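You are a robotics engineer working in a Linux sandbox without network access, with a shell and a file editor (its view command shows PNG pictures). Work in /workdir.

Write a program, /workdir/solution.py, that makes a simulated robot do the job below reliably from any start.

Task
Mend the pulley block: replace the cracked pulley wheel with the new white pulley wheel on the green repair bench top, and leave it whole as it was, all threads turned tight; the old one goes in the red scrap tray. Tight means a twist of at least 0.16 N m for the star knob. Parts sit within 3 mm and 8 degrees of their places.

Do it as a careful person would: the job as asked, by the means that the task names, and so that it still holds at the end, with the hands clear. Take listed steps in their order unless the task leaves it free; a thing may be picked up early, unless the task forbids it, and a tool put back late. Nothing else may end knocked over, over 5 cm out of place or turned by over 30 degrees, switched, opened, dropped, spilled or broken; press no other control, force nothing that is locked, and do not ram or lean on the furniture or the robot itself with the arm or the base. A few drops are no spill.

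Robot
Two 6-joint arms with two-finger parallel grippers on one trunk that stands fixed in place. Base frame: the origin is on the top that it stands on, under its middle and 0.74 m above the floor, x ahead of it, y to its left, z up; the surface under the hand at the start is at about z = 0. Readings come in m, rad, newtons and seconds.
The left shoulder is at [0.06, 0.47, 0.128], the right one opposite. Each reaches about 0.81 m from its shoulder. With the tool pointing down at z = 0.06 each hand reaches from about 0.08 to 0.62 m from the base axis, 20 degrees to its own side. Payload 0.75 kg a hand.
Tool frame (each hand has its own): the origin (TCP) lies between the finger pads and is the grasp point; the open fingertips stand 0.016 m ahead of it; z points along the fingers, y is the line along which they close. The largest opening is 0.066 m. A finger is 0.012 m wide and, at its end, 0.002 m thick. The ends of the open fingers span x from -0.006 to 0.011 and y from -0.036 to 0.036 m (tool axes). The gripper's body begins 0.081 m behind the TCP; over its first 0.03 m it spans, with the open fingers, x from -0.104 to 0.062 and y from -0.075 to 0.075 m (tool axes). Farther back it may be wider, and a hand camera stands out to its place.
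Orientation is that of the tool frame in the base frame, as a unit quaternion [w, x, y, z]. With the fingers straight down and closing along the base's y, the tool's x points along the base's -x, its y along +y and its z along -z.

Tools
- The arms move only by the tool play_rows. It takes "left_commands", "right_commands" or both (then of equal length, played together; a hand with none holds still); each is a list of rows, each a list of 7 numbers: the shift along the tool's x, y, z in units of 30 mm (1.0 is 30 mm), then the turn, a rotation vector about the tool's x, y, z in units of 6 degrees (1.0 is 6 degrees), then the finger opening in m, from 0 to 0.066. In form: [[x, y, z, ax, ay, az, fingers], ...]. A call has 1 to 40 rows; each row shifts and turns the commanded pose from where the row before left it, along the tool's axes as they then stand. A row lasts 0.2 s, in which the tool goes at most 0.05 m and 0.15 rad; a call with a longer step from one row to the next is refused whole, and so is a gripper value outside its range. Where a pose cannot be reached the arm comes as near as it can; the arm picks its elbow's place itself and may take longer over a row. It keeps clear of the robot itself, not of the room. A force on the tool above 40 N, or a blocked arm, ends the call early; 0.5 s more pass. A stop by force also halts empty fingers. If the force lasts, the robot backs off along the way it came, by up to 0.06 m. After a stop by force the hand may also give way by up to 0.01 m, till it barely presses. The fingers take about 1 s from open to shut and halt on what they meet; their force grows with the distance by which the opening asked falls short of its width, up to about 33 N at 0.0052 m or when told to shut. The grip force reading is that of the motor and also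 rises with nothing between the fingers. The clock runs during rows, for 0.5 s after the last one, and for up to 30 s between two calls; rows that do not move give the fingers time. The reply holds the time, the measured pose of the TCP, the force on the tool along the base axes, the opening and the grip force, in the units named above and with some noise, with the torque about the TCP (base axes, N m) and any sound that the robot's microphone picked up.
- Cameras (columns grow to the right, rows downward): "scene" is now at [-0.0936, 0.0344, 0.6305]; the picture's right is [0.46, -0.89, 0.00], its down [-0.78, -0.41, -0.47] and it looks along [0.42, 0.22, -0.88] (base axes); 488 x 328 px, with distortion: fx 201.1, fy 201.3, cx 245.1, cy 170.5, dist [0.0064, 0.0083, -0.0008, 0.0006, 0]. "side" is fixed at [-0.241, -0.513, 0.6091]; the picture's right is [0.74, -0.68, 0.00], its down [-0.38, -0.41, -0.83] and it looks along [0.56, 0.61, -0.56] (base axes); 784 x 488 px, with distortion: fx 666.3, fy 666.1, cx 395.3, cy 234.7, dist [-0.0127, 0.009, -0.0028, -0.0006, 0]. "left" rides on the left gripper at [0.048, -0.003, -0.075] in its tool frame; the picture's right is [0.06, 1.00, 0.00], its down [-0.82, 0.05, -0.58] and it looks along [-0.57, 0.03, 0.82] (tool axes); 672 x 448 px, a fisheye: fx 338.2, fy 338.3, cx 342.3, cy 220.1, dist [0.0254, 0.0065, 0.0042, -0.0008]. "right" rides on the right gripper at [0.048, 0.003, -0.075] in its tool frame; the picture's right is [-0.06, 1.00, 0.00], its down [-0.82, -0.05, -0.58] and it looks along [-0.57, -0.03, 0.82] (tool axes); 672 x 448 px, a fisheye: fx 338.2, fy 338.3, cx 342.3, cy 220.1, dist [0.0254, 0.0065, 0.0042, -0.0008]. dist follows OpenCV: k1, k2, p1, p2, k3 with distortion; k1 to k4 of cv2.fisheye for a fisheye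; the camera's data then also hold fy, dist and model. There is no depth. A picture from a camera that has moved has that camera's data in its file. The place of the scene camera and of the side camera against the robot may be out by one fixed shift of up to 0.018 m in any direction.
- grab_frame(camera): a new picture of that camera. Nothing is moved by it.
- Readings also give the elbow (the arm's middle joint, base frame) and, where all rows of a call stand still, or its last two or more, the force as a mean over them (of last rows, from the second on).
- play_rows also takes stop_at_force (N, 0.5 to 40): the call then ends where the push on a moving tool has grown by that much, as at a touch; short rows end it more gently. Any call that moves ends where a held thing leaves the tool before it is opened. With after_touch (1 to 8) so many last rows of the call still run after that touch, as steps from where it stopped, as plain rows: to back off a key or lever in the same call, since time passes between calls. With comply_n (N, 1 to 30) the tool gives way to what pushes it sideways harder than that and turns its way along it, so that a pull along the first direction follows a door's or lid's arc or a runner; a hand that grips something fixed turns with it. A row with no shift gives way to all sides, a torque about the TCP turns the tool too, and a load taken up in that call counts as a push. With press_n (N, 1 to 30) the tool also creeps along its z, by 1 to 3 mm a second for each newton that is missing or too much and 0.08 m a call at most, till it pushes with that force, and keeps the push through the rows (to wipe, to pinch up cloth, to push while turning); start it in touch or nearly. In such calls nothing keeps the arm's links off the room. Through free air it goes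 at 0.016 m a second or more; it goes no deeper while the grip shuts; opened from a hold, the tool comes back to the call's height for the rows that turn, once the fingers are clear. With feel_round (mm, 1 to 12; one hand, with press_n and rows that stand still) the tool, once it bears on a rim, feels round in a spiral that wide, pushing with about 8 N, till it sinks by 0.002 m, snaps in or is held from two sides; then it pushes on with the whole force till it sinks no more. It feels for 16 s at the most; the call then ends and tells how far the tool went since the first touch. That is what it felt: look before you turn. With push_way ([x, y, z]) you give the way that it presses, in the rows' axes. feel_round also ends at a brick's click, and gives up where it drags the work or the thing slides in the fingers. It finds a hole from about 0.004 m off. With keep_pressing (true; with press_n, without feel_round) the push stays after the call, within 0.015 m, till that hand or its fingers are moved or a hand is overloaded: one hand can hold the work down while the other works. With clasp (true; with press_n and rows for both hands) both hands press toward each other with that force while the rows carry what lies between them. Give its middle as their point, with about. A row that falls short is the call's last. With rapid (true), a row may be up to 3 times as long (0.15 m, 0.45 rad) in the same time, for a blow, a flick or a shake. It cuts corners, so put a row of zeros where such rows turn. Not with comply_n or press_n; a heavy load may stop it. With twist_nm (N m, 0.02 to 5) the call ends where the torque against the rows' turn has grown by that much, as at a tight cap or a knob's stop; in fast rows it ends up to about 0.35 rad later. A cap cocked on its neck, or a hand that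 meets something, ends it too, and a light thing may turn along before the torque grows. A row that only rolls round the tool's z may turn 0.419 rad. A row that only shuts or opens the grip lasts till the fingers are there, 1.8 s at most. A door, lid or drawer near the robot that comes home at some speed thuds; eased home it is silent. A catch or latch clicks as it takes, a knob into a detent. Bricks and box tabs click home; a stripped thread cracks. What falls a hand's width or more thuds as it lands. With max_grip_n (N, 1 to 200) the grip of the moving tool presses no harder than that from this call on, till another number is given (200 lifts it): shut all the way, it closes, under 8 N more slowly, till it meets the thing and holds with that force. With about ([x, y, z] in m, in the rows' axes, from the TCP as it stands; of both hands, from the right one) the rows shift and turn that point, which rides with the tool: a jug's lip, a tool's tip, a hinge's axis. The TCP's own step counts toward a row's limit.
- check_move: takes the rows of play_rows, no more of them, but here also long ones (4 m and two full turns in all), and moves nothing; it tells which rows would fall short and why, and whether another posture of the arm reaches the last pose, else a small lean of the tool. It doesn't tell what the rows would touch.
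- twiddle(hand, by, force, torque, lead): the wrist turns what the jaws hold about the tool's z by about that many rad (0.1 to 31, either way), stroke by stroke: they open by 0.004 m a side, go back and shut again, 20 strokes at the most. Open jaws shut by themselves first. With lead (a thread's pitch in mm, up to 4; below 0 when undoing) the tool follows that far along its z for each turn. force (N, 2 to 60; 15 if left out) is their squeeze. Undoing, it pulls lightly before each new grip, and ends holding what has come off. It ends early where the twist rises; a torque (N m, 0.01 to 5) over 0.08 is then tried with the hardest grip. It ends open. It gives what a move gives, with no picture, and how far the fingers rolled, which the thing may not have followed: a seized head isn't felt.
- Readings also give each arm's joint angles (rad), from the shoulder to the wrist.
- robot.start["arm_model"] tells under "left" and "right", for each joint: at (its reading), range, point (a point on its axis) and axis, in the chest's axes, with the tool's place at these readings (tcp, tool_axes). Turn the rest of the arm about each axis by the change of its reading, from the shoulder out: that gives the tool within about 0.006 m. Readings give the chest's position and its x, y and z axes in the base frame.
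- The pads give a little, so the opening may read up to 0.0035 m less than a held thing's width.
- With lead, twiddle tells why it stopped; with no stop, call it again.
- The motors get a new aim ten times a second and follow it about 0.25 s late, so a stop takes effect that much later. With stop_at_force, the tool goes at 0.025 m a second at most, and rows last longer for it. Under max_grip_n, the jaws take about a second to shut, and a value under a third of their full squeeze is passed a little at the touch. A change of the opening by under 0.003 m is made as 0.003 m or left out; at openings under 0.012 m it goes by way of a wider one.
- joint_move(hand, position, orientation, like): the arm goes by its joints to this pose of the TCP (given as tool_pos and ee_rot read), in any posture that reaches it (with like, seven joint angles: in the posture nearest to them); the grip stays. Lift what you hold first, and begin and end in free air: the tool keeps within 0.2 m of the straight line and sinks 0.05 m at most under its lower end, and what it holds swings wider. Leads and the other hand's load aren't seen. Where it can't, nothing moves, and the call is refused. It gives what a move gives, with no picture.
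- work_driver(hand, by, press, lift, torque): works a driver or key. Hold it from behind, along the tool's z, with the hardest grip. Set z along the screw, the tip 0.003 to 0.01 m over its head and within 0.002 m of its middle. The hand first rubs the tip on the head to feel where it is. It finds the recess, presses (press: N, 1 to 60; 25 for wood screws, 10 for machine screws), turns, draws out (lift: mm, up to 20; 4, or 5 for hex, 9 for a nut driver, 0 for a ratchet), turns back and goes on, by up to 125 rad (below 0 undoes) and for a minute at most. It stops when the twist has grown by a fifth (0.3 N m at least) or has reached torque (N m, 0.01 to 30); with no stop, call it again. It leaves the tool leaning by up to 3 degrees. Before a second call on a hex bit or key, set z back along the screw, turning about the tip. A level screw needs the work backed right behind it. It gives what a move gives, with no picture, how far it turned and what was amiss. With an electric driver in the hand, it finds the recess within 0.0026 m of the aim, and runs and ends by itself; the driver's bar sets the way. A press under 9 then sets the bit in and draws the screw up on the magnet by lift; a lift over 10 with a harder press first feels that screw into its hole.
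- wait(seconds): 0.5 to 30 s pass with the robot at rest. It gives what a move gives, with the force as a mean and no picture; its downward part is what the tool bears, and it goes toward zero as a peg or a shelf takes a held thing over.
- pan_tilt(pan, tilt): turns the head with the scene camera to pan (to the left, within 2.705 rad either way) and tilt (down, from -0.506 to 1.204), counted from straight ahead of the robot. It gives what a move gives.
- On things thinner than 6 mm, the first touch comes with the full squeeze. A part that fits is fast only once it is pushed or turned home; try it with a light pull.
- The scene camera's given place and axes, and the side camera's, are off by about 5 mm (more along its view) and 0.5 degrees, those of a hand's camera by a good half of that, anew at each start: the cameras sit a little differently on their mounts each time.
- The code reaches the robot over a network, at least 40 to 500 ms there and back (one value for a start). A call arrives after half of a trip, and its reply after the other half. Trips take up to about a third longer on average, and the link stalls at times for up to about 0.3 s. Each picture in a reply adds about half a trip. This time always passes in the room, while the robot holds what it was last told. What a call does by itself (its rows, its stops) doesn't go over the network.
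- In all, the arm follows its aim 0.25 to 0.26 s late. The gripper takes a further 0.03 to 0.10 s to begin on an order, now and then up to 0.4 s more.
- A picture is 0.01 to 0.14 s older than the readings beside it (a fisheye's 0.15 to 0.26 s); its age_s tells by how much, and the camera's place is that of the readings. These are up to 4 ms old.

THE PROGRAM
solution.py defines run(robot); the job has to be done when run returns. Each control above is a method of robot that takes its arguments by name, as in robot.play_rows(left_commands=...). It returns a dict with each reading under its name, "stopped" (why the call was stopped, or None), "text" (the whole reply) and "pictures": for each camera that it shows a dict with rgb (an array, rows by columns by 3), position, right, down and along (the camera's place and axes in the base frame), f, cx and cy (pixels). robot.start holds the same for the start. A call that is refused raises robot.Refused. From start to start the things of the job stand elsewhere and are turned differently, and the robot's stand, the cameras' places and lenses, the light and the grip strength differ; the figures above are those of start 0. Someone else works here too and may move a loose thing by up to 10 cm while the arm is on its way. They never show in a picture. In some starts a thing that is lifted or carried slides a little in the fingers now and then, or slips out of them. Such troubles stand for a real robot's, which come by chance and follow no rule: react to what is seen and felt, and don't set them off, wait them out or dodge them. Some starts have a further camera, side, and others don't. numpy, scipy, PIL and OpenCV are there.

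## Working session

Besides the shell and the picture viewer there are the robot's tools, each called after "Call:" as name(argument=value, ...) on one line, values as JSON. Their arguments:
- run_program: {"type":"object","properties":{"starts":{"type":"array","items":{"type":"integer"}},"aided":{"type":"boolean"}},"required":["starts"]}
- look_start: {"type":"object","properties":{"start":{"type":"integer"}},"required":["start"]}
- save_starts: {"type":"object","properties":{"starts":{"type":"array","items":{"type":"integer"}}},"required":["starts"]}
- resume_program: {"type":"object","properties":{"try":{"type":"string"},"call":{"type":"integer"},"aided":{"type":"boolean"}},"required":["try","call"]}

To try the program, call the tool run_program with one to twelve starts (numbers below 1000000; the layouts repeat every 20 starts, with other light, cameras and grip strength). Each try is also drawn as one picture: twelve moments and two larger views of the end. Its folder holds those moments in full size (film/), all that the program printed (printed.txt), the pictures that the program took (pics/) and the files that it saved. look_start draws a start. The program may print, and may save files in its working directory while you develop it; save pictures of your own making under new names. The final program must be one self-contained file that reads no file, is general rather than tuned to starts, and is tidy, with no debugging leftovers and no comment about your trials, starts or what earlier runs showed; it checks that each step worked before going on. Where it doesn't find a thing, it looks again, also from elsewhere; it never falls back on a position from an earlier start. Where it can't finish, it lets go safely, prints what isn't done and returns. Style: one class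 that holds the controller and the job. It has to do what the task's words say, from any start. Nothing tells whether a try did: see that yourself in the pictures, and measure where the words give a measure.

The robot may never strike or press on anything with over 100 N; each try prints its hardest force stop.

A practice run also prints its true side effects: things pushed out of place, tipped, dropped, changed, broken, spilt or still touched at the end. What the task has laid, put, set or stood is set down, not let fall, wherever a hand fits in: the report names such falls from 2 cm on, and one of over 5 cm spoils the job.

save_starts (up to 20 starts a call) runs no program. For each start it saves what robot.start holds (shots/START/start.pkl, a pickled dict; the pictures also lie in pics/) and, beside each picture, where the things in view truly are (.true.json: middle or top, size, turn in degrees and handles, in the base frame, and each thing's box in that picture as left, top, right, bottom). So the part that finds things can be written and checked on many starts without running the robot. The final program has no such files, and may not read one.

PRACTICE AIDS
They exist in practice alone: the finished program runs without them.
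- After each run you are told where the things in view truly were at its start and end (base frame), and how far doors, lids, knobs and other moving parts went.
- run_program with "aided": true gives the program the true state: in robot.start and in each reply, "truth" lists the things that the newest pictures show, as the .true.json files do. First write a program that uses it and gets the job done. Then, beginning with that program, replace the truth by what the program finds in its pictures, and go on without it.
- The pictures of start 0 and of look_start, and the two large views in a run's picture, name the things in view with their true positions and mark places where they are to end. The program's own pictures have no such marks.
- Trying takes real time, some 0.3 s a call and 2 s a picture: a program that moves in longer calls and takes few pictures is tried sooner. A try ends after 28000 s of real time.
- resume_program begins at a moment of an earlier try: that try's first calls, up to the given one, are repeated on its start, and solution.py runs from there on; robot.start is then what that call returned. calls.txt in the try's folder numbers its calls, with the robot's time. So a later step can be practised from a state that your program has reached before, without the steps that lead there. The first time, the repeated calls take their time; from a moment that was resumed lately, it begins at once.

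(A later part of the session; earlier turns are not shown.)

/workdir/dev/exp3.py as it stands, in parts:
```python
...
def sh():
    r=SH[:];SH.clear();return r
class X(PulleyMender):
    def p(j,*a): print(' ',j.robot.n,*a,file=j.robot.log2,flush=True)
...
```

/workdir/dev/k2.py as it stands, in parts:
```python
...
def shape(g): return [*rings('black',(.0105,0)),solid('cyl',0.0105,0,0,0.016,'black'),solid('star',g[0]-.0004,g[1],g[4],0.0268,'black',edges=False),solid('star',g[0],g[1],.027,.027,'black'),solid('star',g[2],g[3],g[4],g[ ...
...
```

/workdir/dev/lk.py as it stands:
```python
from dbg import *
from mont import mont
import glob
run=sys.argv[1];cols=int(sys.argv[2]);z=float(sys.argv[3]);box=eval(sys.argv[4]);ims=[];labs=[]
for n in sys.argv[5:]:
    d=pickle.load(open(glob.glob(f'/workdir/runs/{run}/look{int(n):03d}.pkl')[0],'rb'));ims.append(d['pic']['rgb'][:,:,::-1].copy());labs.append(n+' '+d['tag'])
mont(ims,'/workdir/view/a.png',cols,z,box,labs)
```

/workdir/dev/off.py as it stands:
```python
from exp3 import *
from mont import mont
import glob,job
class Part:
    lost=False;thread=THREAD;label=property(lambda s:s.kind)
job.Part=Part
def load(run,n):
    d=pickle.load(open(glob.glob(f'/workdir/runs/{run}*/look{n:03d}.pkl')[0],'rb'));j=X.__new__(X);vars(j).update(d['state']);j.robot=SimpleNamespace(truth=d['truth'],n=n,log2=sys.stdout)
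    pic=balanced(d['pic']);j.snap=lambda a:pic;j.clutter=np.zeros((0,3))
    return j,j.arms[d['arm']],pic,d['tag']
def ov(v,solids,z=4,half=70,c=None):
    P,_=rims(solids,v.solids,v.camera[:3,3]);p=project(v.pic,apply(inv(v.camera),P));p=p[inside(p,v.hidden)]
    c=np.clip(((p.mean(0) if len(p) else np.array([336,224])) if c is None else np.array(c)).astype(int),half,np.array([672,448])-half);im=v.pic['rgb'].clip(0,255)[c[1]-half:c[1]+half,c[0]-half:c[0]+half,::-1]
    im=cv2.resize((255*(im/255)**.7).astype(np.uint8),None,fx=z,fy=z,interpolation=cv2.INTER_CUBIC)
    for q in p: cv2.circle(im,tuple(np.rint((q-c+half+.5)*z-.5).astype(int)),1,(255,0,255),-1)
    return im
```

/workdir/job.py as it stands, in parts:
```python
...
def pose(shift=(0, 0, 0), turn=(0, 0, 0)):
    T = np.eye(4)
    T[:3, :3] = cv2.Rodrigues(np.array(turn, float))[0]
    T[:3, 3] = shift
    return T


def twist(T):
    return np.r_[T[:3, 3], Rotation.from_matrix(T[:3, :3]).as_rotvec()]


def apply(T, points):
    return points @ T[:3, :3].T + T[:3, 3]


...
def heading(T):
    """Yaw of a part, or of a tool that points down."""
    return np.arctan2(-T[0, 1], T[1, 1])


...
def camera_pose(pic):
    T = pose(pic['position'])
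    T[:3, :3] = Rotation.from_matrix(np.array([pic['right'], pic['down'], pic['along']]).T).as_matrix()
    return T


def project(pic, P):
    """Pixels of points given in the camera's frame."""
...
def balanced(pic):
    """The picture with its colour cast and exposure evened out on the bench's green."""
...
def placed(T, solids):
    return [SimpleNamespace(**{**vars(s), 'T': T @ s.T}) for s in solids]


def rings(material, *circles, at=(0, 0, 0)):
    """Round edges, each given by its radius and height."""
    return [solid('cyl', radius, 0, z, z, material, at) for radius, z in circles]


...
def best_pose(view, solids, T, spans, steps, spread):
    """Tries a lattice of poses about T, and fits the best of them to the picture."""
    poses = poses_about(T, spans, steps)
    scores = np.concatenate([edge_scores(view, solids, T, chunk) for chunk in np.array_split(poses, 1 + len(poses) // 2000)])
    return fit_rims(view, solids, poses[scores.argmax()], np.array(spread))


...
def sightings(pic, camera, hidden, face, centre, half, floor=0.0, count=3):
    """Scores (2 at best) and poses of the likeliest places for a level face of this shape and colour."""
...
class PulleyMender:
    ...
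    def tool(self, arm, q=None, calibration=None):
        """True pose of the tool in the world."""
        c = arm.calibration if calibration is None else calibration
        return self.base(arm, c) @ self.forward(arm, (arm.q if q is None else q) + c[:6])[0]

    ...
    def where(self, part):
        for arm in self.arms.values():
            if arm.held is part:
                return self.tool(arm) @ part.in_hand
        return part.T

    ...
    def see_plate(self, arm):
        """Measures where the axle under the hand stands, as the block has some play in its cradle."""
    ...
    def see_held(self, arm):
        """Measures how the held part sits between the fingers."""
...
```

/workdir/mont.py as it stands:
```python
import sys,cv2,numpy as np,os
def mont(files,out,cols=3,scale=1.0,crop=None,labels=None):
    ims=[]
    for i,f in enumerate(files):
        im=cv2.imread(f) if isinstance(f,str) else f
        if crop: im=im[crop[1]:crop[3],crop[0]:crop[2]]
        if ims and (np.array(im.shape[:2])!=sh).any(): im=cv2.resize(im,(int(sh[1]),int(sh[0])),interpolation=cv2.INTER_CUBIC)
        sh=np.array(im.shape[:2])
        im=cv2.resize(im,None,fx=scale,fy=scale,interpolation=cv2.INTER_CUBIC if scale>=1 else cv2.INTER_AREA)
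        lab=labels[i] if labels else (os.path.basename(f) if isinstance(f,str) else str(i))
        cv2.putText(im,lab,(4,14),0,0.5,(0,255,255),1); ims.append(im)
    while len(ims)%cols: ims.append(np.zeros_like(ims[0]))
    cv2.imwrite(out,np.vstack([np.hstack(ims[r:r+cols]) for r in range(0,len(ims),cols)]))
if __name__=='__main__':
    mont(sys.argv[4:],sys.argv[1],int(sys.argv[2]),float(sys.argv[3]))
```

View /workdir/view/a.png

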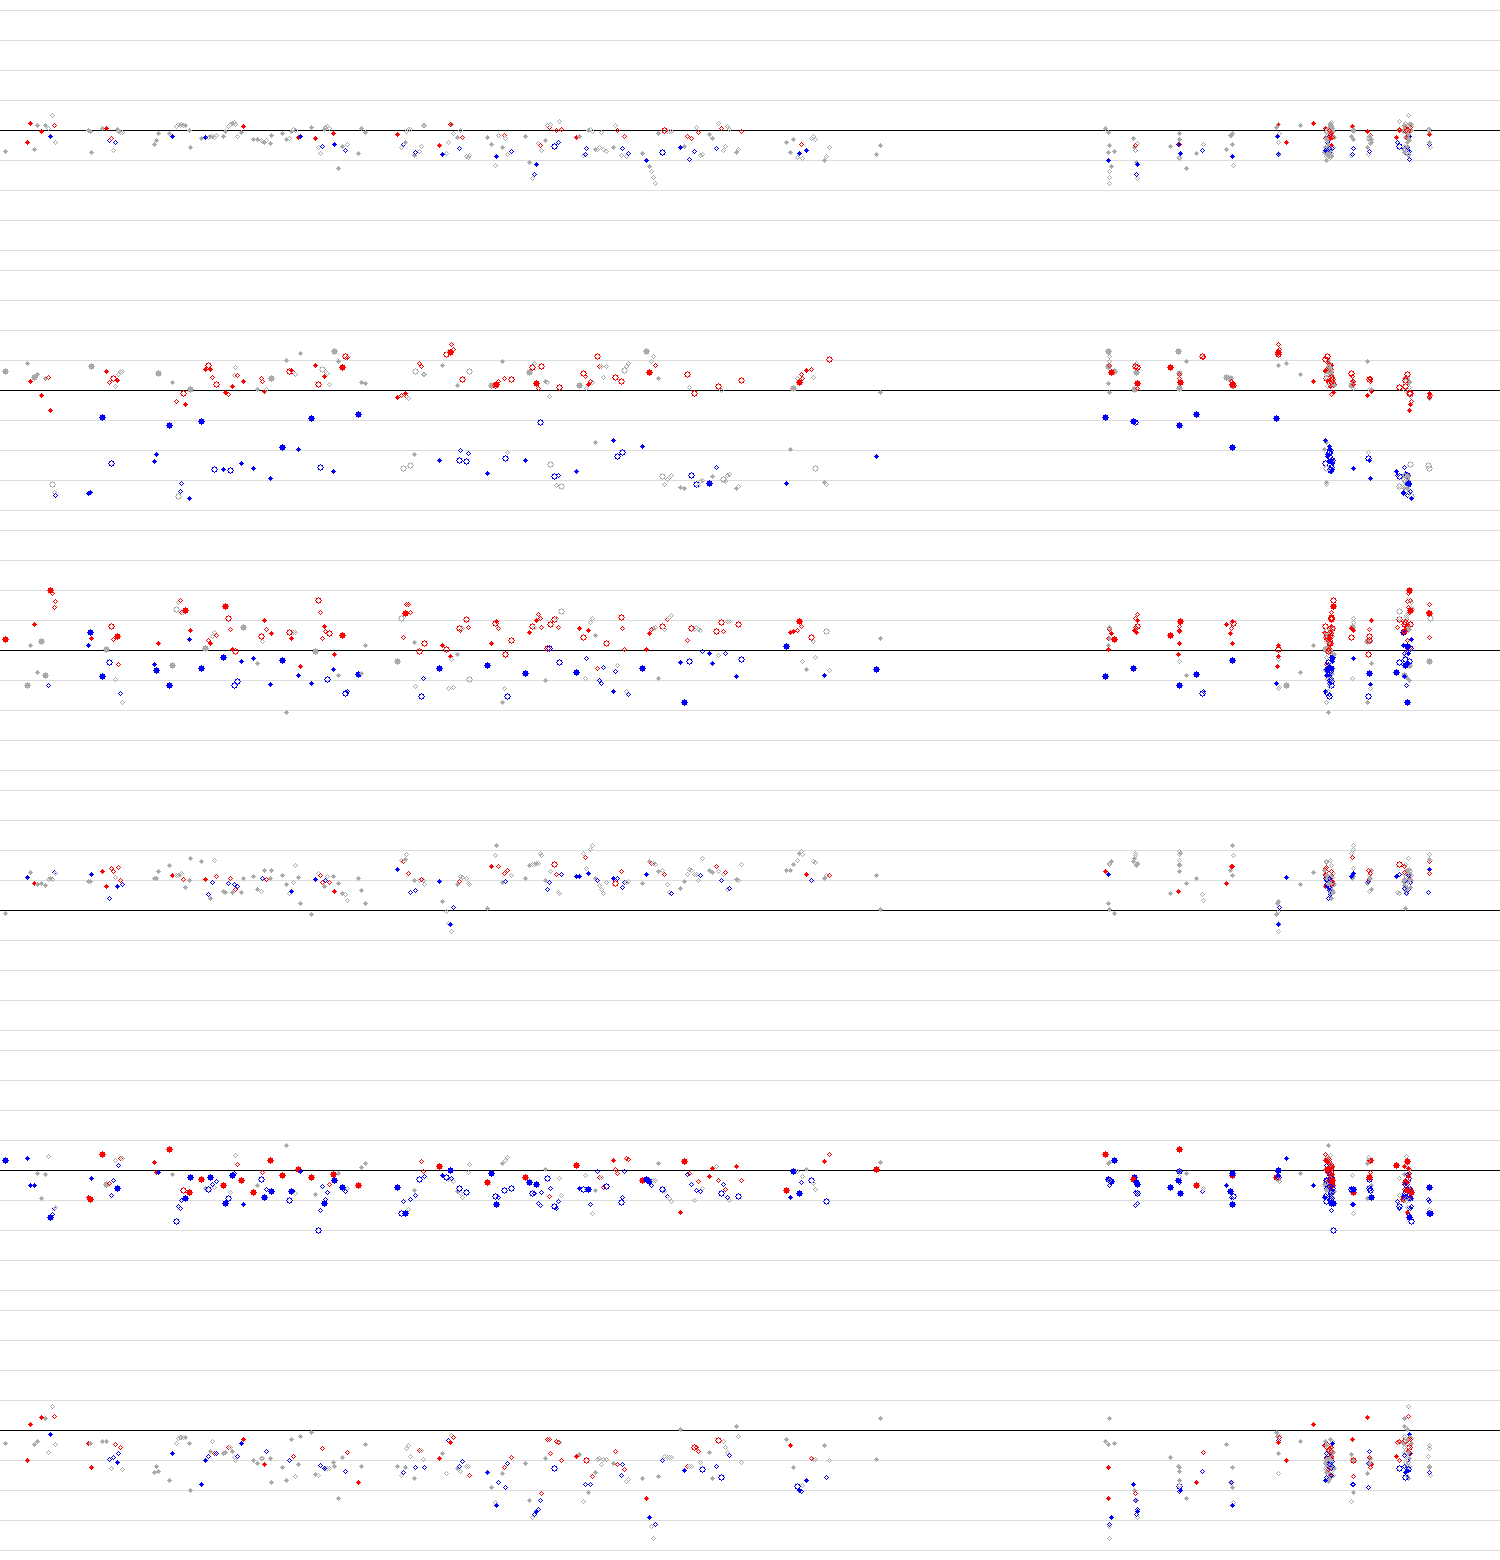

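```bash
cd /workdir/dev && sed -i "s#runs/{run}/look#runs/{run}*/look#" lk.py && cat > t3.py <<'E'
from off import *
ims=[];labs=[]
for s in sys.argv[1:]:
    run,n=s.split(':');j,a,pic,tag=load(run,int(n))
    if a.held: v=PulleyMender.see_held(j,a);sol=placed(j.where(a.held),SHAPES[a.held.kind])
    else: v=PulleyMender.see_plate(j,a);sol=placed(j.parts['plate'].T,SHAPES['plate']);print(twist(j.parts['plate'].T)*1e3)
    e=np.sign(j.tool(a)[1,3]);c=project(pic,apply(inv(v.camera),np.array([0,e*AXLE_Y,0.078])))
    ims.append(ov(v,sol,4,55,c));labs.append(s+' '+tag[:20]+str(sh()))
mont(ims,'/workdir/view/a.png',3,1,None,labs)
E
python3 t3.py 012:258 012:264 012:321 012:440 012:358 012:115
```

```text
[ 0.22 -1.22 -0.    0.    0.    0.  ]
[ 0.26 -1.1   0.    0.   -0.   -0.36]
[ 0.11  0.16 -0.   -0.   -0.   -2.97]
[ 0.61  0.47  0.   -0.    0.    2.61]
```

View /workdir/view/a.png

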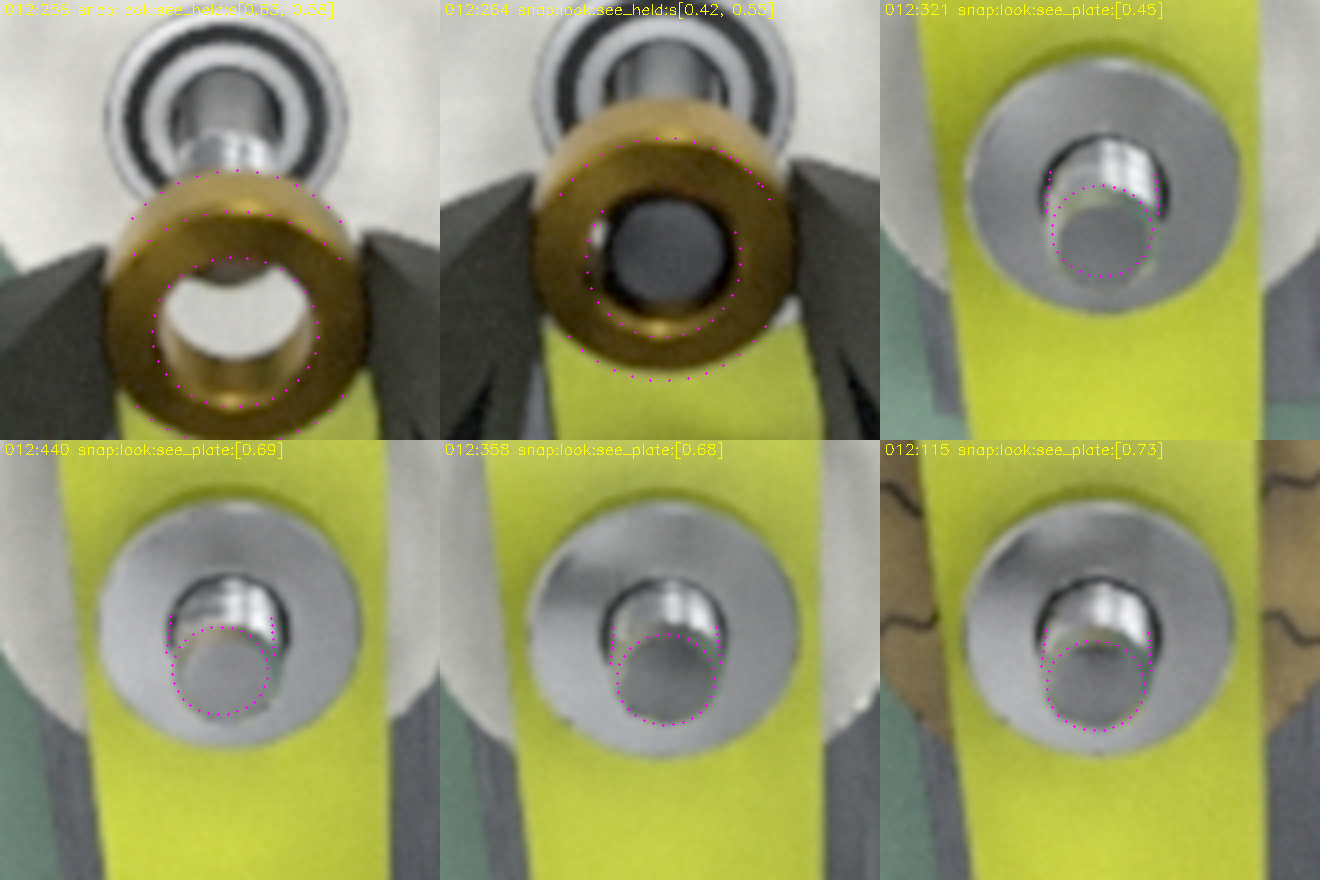

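```bash
cd /workdir/dev && cat > t4.py <<'E'
from off import *
import re,os
L=[]
for run in ('009','010','012'):
    for f in sorted(glob.glob(f'/workdir/runs/{run}*/look*.pkl')):
        n=int(f[-7:-4]);j,a,pic,tag=load(run,n)
        if 'see_plate' in tag: L.append((run,n,j,a))
base=[s for s in SHAPES['plate'] if not(s.kind=='cyl' and s.z0==s.z1)]
models={'4.25/82':[(0.00425,0.082)],'4.6/81.6':[(0.0046,0.0816)],'4.95/81.2':[(0.00495,0.0812)],'both':[(0.0041,0.082),(0.005,0.0811)]}
for run,n,j,a in L:
    e=int(np.sign(j.tool(a)[1,3]));w=j.parts['washer',e].seated;out=[]
    for k,m in models.items():
        SHAPES['plate']=base+[r for end in(-1,1) for r in rings('steel',*m,at=(0,end*AXLE_Y,0))]
        PulleyMender.see_plate(j,a);out.append('%5.2f %5.2f (%.2f)'%(*(j.parts['plate'].T@pose((0,e*AXLE_Y,0)))[:2,3]*1e3-[0,e*43.1],sh()[-1]))
    print(run,n,e,'washer' if w else '      ',' | '.join(out))
E
python3 t4.py
```

```text
009 31 -1 washer  0.00  0.00 (0.00) |  0.00  0.00 (0.00) |  0.00  0.00 (0.00) |  0.00  0.00 (0.00)
009 65 1 washer -0.54  1.37 (0.67) | -0.54  1.44 (0.68) | -0.47  1.41 (0.76) | -0.64  1.23 (0.81)
009 101 -1 washer  0.93  0.34 (0.50) |  1.11 -0.23 (0.40) |  0.00  0.00 (0.36) |  0.42  0.39 (0.57)
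009 120 1 washer  0.72  0.27 (0.64) |  0.69 -0.28 (0.51) |  0.00  0.00 (0.38) |  0.54  0.41 (0.67)
009 137 -1         0.68 -0.24 (0.67) |  0.56 -0.54 (0.55) |  0.65 -1.65 (0.50) |  0.70 -0.17 (0.75)
009 157 -1         0.62  0.53 (0.78) |  0.52  0.64 (0.75) |  0.51  0.84 (0.77) |  0.63  0.63 (0.72)
009 178 -1        -0.07  1.03 (0.67) | -0.09  0.43 (0.67) | -0.08  0.33 (0.77) | -0.08  0.82 (0.68)
009 197 -1         0.11  1.14 (0.79) |  0.11  1.14 (0.79) |  0.11  1.14 (0.79) |  0.11  1.14 (0.79)
009 211 -1        -0.31  0.00 (1.00) | -0.31  0.00 (1.00) | -0.31  0.00 (1.00) | -0.31  0.00 (1.00)
009 225 -1        -0.12  0.13 (0.72) | -0.12 -0.16 (0.64) | -0.10  0.27 (0.80) | -0.07  0.14 (0.77)
009 238 -1        -0.37  2.26 (0.58) | -0.37  2.26 (0.58) | -0.37  2.26 (0.58) | -0.37  2.26 (0.58)
009 248 -1        -0.34 -0.18 (0.77) | -0.34 -0.71 (0.68) | -0.32 -1.24 (0.61) | -0.32 -0.03 (0.74)
009 263 -1         0.00  0.00 (0.00) |  0.00  0.00 (0.00) |  0.00  0.00 (0.00) |  0.00  0.00 (0.00)
009 277 -1        -0.28  0.02 (0.61) | -0.44 -0.49 (0.46) | -0.36 -0.00 (0.71) | -0.30 -0.13 (0.74)
009 291 -1         0.00  0.00 (0.00) |  0.00  0.00 (0.00) |  0.00  0.00 (0.00) |  0.00  0.00 (0.00)
009 305 -1 washer -0.29 -0.65 (0.60) | -0.30 -1.14 (0.55) | -0.33 -1.67 (0.40) | -0.28 -0.19 (0.67)
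009 323 1        -0.10 -0.59 (0.76) | -0.09 -0.59 (0.45) | -0.17  0.42 (0.69) | -0.18 -0.55 (0.75)
009 337 1 washer  0.01 -0.39 (0.75) |  0.17 -1.04 (0.55) |  0.15 -1.61 (0.43) |  0.09 -0.41 (0.70)
009 353 -1 washer  0.14 -1.63 (0.74) |  0.15 -1.68 (0.74) |  0.15 -1.69 (0.82) |  0.14 -1.61 (0.74)
009 389 -1 washer -0.81 -0.84 (0.99) | -0.81 -0.84 (0.99) | -0.81 -0.84 (0.99) | -0.81 -0.84 (0.99)
009 403 1 washer  0.00  0.00 (0.00) |  0.00  0.00 (0.00) |  0.00  0.00 (0.00) |  0.00  0.00 (0.00)
009 444 1 washer -0.62 -0.26 (0.99) | -0.62 -0.26 (0.99) | -0.62 -0.26 (0.99) | -0.62 -0.26 (0.99)
010 173 -1 washer  0.23  0.39 (0.48) |  0.43 -0.36 (0.45) |  0.32 -1.24 (0.43) |  0.00  0.00 (0.33)
010 190 1 washer  0.46  1.11 (0.66) |  0.16 -0.40 (0.61) |  0.29 -1.54 (0.50) | -0.02  0.35 (0.66)
010 210 -1         0.36  0.65 (0.66) |  0.36  0.30 (0.49) |  0.36  0.13 (0.45) |  0.40  0.84 (0.71)
010 230 -1         0.61  0.82 (0.81) |  0.57  0.98 (0.73) |  0.57  1.03 (0.73) |  0.65  0.79 (0.76)
010 249 -1         0.20  0.50 (0.68) |  0.19 -0.31 (0.66) |  0.23 -0.22 (0.77) |  0.23  0.16 (0.68)
010 268 -1         0.51  0.70 (0.86) |  0.49  0.90 (0.83) |  0.49  0.99 (0.85) |  0.52  0.69 (0.83)
010 296 -1         0.21  0.44 (0.72) |  0.19  0.58 (0.69) |  0.26  0.49 (0.72) |  0.27  0.38 (0.75)
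010 327 -1        -0.04  0.54 (0.78) | -0.08  0.68 (0.76) | -0.02  0.77 (0.82) |  0.01  0.50 (0.78)
010 358 -1        -0.08  0.28 (0.79) | -0.07 -0.64 (0.48) | -0.13  0.19 (0.72) | -0.03  0.19 (0.74)
010 381 -1 washer  0.67 -0.01 (0.50) |  0.00  0.00 (0.33) |  0.00  0.00 (0.36) |  0.51 -1.38 (0.44)
010 405 1 washer -0.20 -0.43 (0.81) | -0.41 -0.66 (0.50) | -0.57 -2.44 (0.43) | -0.16 -0.40 (0.74)
010 465 1 washer  1.01  0.12 (0.67) |  0.95 -0.80 (0.52) |  0.00  0.00 (0.36) |  0.61 -0.17 (0.47)
012 97 1 washer  0.37 -0.04 (0.60) |  0.32 -0.56 (0.64) |  0.36 -0.31 (0.64) |  0.35  0.03 (0.60)
012 115 -1 washer  0.72  0.47 (0.73) |  0.66  0.04 (0.62) |  0.66 -0.07 (0.73) |  0.66  0.40 (0.64)
012 126 -1 washer  0.47  0.39 (0.64) |  0.48 -0.04 (0.78) |  0.40  0.23 (0.82) |  0.44  0.54 (0.68)
012 144 1         0.68 -0.07 (0.67) |  0.66 -0.48 (0.66) |  0.76 -0.51 (0.66) |  0.68  0.04 (0.59)
012 160 -1         0.35 -0.18 (0.71) |  0.34 -0.34 (0.74) |  0.38 -0.36 (0.75) |  0.38 -0.01 (0.70)
012 176 -1         0.47 -0.33 (0.58) |  0.49 -0.35 (0.66) |  0.55 -0.26 (0.70) |  0.54  0.25 (0.59)
012 202 -1        -0.16  0.33 (0.78) | -0.17 -0.12 (0.79) | -0.17 -0.22 (0.82) | -0.16  0.27 (0.77)
012 245 -1        -0.17  0.62 (0.70) | -0.20  0.09 (0.65) | -0.16  0.04 (0.71) | -0.17  0.45 (0.64)
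012 272 -1        -0.47 -0.24 (0.83) | -0.43 -0.62 (0.77) | -0.48 -0.74 (0.78) | -0.45 -0.16 (0.69)
012 293 1         0.08 -0.33 (0.70) |  0.07 -0.78 (0.58) |  0.19 -0.60 (0.70) |  0.11 -0.23 (0.64)
012 321 1 washer  0.22 -1.22 (0.45) |  0.32 -0.69 (0.67) |  0.32 -0.36 (0.74) |  0.30 -0.09 (0.64)
012 358 -1 washer -0.02  0.16 (0.68) | -0.03 -0.21 (0.69) | -0.02 -0.30 (0.85) | -0.05  0.05 (0.65)
012 440 -1 washer  0.25 -1.10 (0.69) | -0.32 -0.67 (0.76) | -0.38 -1.06 (0.74) | -0.31 -0.16 (0.62)
```

```bash
cd /workdir/dev && cat > t5.py <<'E'
from off import *
for run in ('010','011','012'):
    st=pickle.load(open(sorted(glob.glob(f'/workdir/runs/{run}*/state*.pkl'))[0],'rb'));A=st['arms']
    S=[apply(PulleyMender.base(a),a.pivots[0]) for a in A.values()];W=[apply(st['world'],a.pivots[0]) for a in A.values()]
    d=S[0]-S[1];w=W[0]-W[1];turn=np.arctan2(d[1],d[0])-np.arctan2(w[1],w[0]);print(run,'calibrated',S[0]*1e3,S[1]*1e3,'yaw',np.arctan2(-d[0],d[1])*1e3,'survey',heading(st['world'])*1e3,'turn',turn*1e3)
    for k in('tray','new wheel'): print(k,st['parts'][k].T[:3,3]*1e3,(pose(turn=(0,0,turn))@st['parts'][k].T)[:3,3]*1e3)
E
python3 t5.py
```

```text
010 calibrated [-197.08  414.21   80.17] [-199.02 -527.53   80.08] yaw -2.060665934632027 survey 87.26646259971638 turn -89.32712853434843
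tray [ -90.31 -201.14    0.  ] [-107.9  -192.28    0.  ]
new wheel [107.04  14.58   0.  ] [107.91   4.98   0.  ]
011 calibrated [-191.18  510.11   81.77] [-184.35 -426.68   80.91] yaw 7.29068199978153 survey 87.26646259971638 turn -79.97578059993482
tray [  32.37 -197.93    0.  ] [  16.46 -199.89    0.  ]
new wheel [-147.33  203.93    0.  ] [-130.57  215.05    0.  ]
012 calibrated [-189.92  510.02   80.34] [-184.86 -427.09   81.85] yaw 5.395232273125242 survey 87.26646259971638 turn -81.87123032659116
tray [  32.37 -197.93    0.  ] [  16.08 -199.92    0.  ]
new wheel [-147.33  203.93    0.  ] [-130.16  215.3     0.  ]
```

```bash
cd /workdir/dev && ls ../runs/012_start35/pics | head -4; cat > t6.py <<'E'
from off import *
import json
from PIL import Image
def block():
    s=list(CRADLE)+SHAPES['plate']+placed(pose((0,0,0.054),(0,0,np.pi/2)),SHAPES['cover'])
    for end in(-1,1):
        for kind,z in (('wheel',0.028),('knob',0.071)): s+=placed(pose((0,end*AXLE_Y,z)),SHAPES[kind])
    return s
pics=[]
for s in range(20):
    st=pickle.load(open(f'/workdir/shots/{s}/start.pkl','rb'));tr=json.load(open(glob.glob(f'/workdir/shots/{s}/pics/*scene.true.json')[0]));pics.append((s,st['pictures']['scene'],tr))
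E0=[];E1=[]
for s,raw,tr in pics:
    pic=balanced(raw);camera=camera_pose(pic);nothing=np.zeros(pic['rgb'].shape[:2],bool)
    found=[sightings(pic,camera,nothing,FACES[k],(0.25,0),0.42,f)[0] for k,f in (('cover',0.054),('tray',0),('wheel',0))]
    B=found[0][1];T=pose((*B[:2,3],0),(0,0,heading(B)-np.pi/2))
    things=tr if isinstance(tr,list) else tr['things']
    get=lambda n:[np.array(t.get('middle',t.get('top'))) for t in things if t['name']==n]
    try: c=get('cover plate')[0];w=[p for p in get('white pulley wheel') if p[2]<0.02][0]
    except IndexError: print(s,'skip');continue
    v=SimpleNamespace(pic=pic,camera=camera,hidden=nothing,solids=[]);t=time.time()
    T2,share=best_pose(v,block(),T,[0.016,0.012,0,0,0,0.14],[0.002]*5+[0.02],[0.003,0.003,0,0,0,0.03])
    e=[(apply(inv(U),found[2][1][:3,3])-(w-c))[:2]*1e3 for U in(T,T2)];E0.append(e[0]);E1.append(e[1])
    print(s,[round(f[0],2) for f in found],'yaw %.0f -> %.0f'%(heading(T)*1e3,heading(T2)*1e3),'shift',(T2[:2,3]-T[:2,3])*1e3,'wheel err',e[0],e[1],round(share,2),round(time.time()-t,1))
print(np.abs(E0).mean(0),np.abs(E1).mean(0))
E
python3 t6.py
```

```text
000_left.json
000_left.png
000_right.json
000_right.png
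0 skip
1 skip
2 skip
3 skip
4 skip
5 skip
6 skip
7 skip
8 skip
9 skip
10 skip
11 skip
12 skip
13 skip
14 skip
15 skip
16 skip
17 skip
18 skip
19 skip
nan nan/workdir/dev/t6.py:25: RuntimeWarning: Mean of empty slice.
  print(np.abs(E0).mean(0),np.abs(E1).mean(0))
numpy/_core/_methods.py:144: RuntimeWarning: invalid value encountered in scalar divide
  ret = ret.dtype.type(ret / rcount)
```

```bash
cd /workdir/dev && head -c 900 ../shots/3/pics/*scene.true.json
```

```text
{"time_s": 0.0, "things": [{"name": "white pulley wheel", "centre": [0.25, 0.1, 0.037], "size": [0.057, 0.057, 0.018], "yaw": -90.0, "tilt": 0, "foot_top_z": [0.028, 0.046], "box": [171, 161, 190, 170]}, {"name": "white pulley wheel", "centre": [0.368, 0.028, 0.009], "size": [0.057, 0.057, 0.018], "yaw": 66.0, "tilt": 0, "foot_top_z": [0.0, 0.018], "box": [190, 122, 208, 139]}, {"name": "cover plate", "centre": [0.25, 0.057, 0.058], "size": [0.18, 0.032, 0.008], "yaw": -90.0, "tilt": 0, "foot_top_z": [0.054, 0.062], "box": [161, 143, 224, 166]}, {"name": "thick washer", "centre": [0.25, 0.1, 0.066], "size": [0.026, 0.026, 0.008], "yaw": -90.0, "tilt": 0, "foot_top_z": [0.062, 0.07], "box": [175, 155, 182, 161]}, {"name": "thick washer", "centre": [0.25, 0.014, 0.066], "size": [0.026, 0.026, 0.008], "yaw": -90.0, "tilt": 0, "foot_top_z": [0.062, 0.07]}, {"name": "star knob", "centre": [0.
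```

```bash
cd /workdir/dev && sed -i "s/t.get('middle',t.get('top'))/t['centre']/" t6.py && python3 t6.py
```

```text
0 [1.08, 1.69, 1.48] yaw -87 -> -2 shift [ 6.73 -0.29] wheel err [-11.18  -7.  ] [ 0.64 -0.16] 0.56 0.2
1 [1.1, 1.78, 1.61] yaw -87 -> 0 shift [6.99 1.  ] wheel err [ 5.32 11.03] [-0.59  0.66] 0.54 0.2
2 [1.08, 1.7, 1.33] yaw -87 -> -5 shift [ 7.14 -0.17] wheel err [-2.   -8.51] [-1.63 -0.63] 0.56 0.2
3 [1.02, 1.49, 1.4] yaw -87 -> 4 shift [ 8.2  -0.66] wheel err [12.83 11.44] [2.49 0.27] 0.55 0.2
4 [1.1, 1.67, 1.62] yaw -87 -> 2 shift [ 7.08 -1.25] wheel err [-10.65  -5.37] [-0.73 -2.2 ] 0.54 0.2
5 [1.02, 1.58, 1.35] yaw -87 -> -4 shift [ 5.87 -3.66] wheel err [ -9.53 -17.25] [-2.41  0.42] 0.56 0.2
6 [1.01, 1.6, 1.54] yaw -87 -> 5 shift [6.97 0.28] wheel err [7.19 7.45] [ 1.05 -1.62] 0.54 0.2
7 [1.14, 1.63, 1.54] yaw -87 -> 2 shift [ 6.73 -0.6 ] wheel err [-11.09  -4.27] [ 0.11 -2.48] 0.59 0.3
8 [1.07, 1.76, 1.33] yaw -87 -> 10 shift [7.24 0.21] wheel err [-14.5    6.53] [2.81 3.01] 0.58 0.2
9 [1.05, 1.75, 1.48] yaw -87 -> -5 shift [ 7.49 -2.09] wheel err [-14.51 -13.71] [ 0.3  -0.14] 0.53 0.2
10 [0.99, 1.63, 1.41] yaw -87 -> -0 shift [ 7.51 -1.06] wheel err [8.88 9.22] [ 3.18 -0.4 ] 0.56 0.2
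11 [1.03, 1.59, 1.38] yaw -87 -> 1 shift [ 7.02 -3.06] wheel err [ -8.15 -11.92] [-1.32  1.71] 0.54 0.2
12 [1.14, 1.71, 1.49] yaw -87 -> 3 shift [ 7.96 -0.57] wheel err [-9.63 -2.63] [ 1.79 -1.41] 0.58 0.2
13 [0.95, 1.38, 1.41] yaw -87 -> 4 shift [ 5.8  -2.85] wheel err [ -5.34 -12.  ] [-4.47  2.47] 0.48 0.2
14 [1.02, 1.6, 1.43] yaw -87 -> 8 shift [ 7.92 -1.25] wheel err [-11.17  -5.88] [-0.03  1.87] 0.54 0.3
15 [1.14, 1.69, 1.66] yaw -87 -> 6 shift [ 6.77 -0.4 ] wheel err [ -8.77 -15.76] [ 3.82 -2.86] 0.55 0.2
16 [1.07, 1.68, 1.6] yaw -87 -> -8 shift [6.36 0.38] wheel err [-6.29 -8.99] [ 0.19 -2.94] 0.54 0.3
17 [1.09, 1.65, 1.45] yaw -87 -> 0 shift [ 5.85 -1.74] wheel err [-14.62  -1.58] [0.47 0.44] 0.57 0.3
18 [1.11, 1.71, 1.51] yaw -87 -> 20 shift [6.56 0.79] wheel err [  7.16 -10.17] [-0.61 -0.94] 0.62 0.3
19 [1.06, 1.7, 1.32] yaw -87 -> 4 shift [ 7.35 -1.87] wheel err [-8.22  6.73] [2.15 0.75] 0.59 0.2
[9.35 8.87] [1.54 1.37]
```

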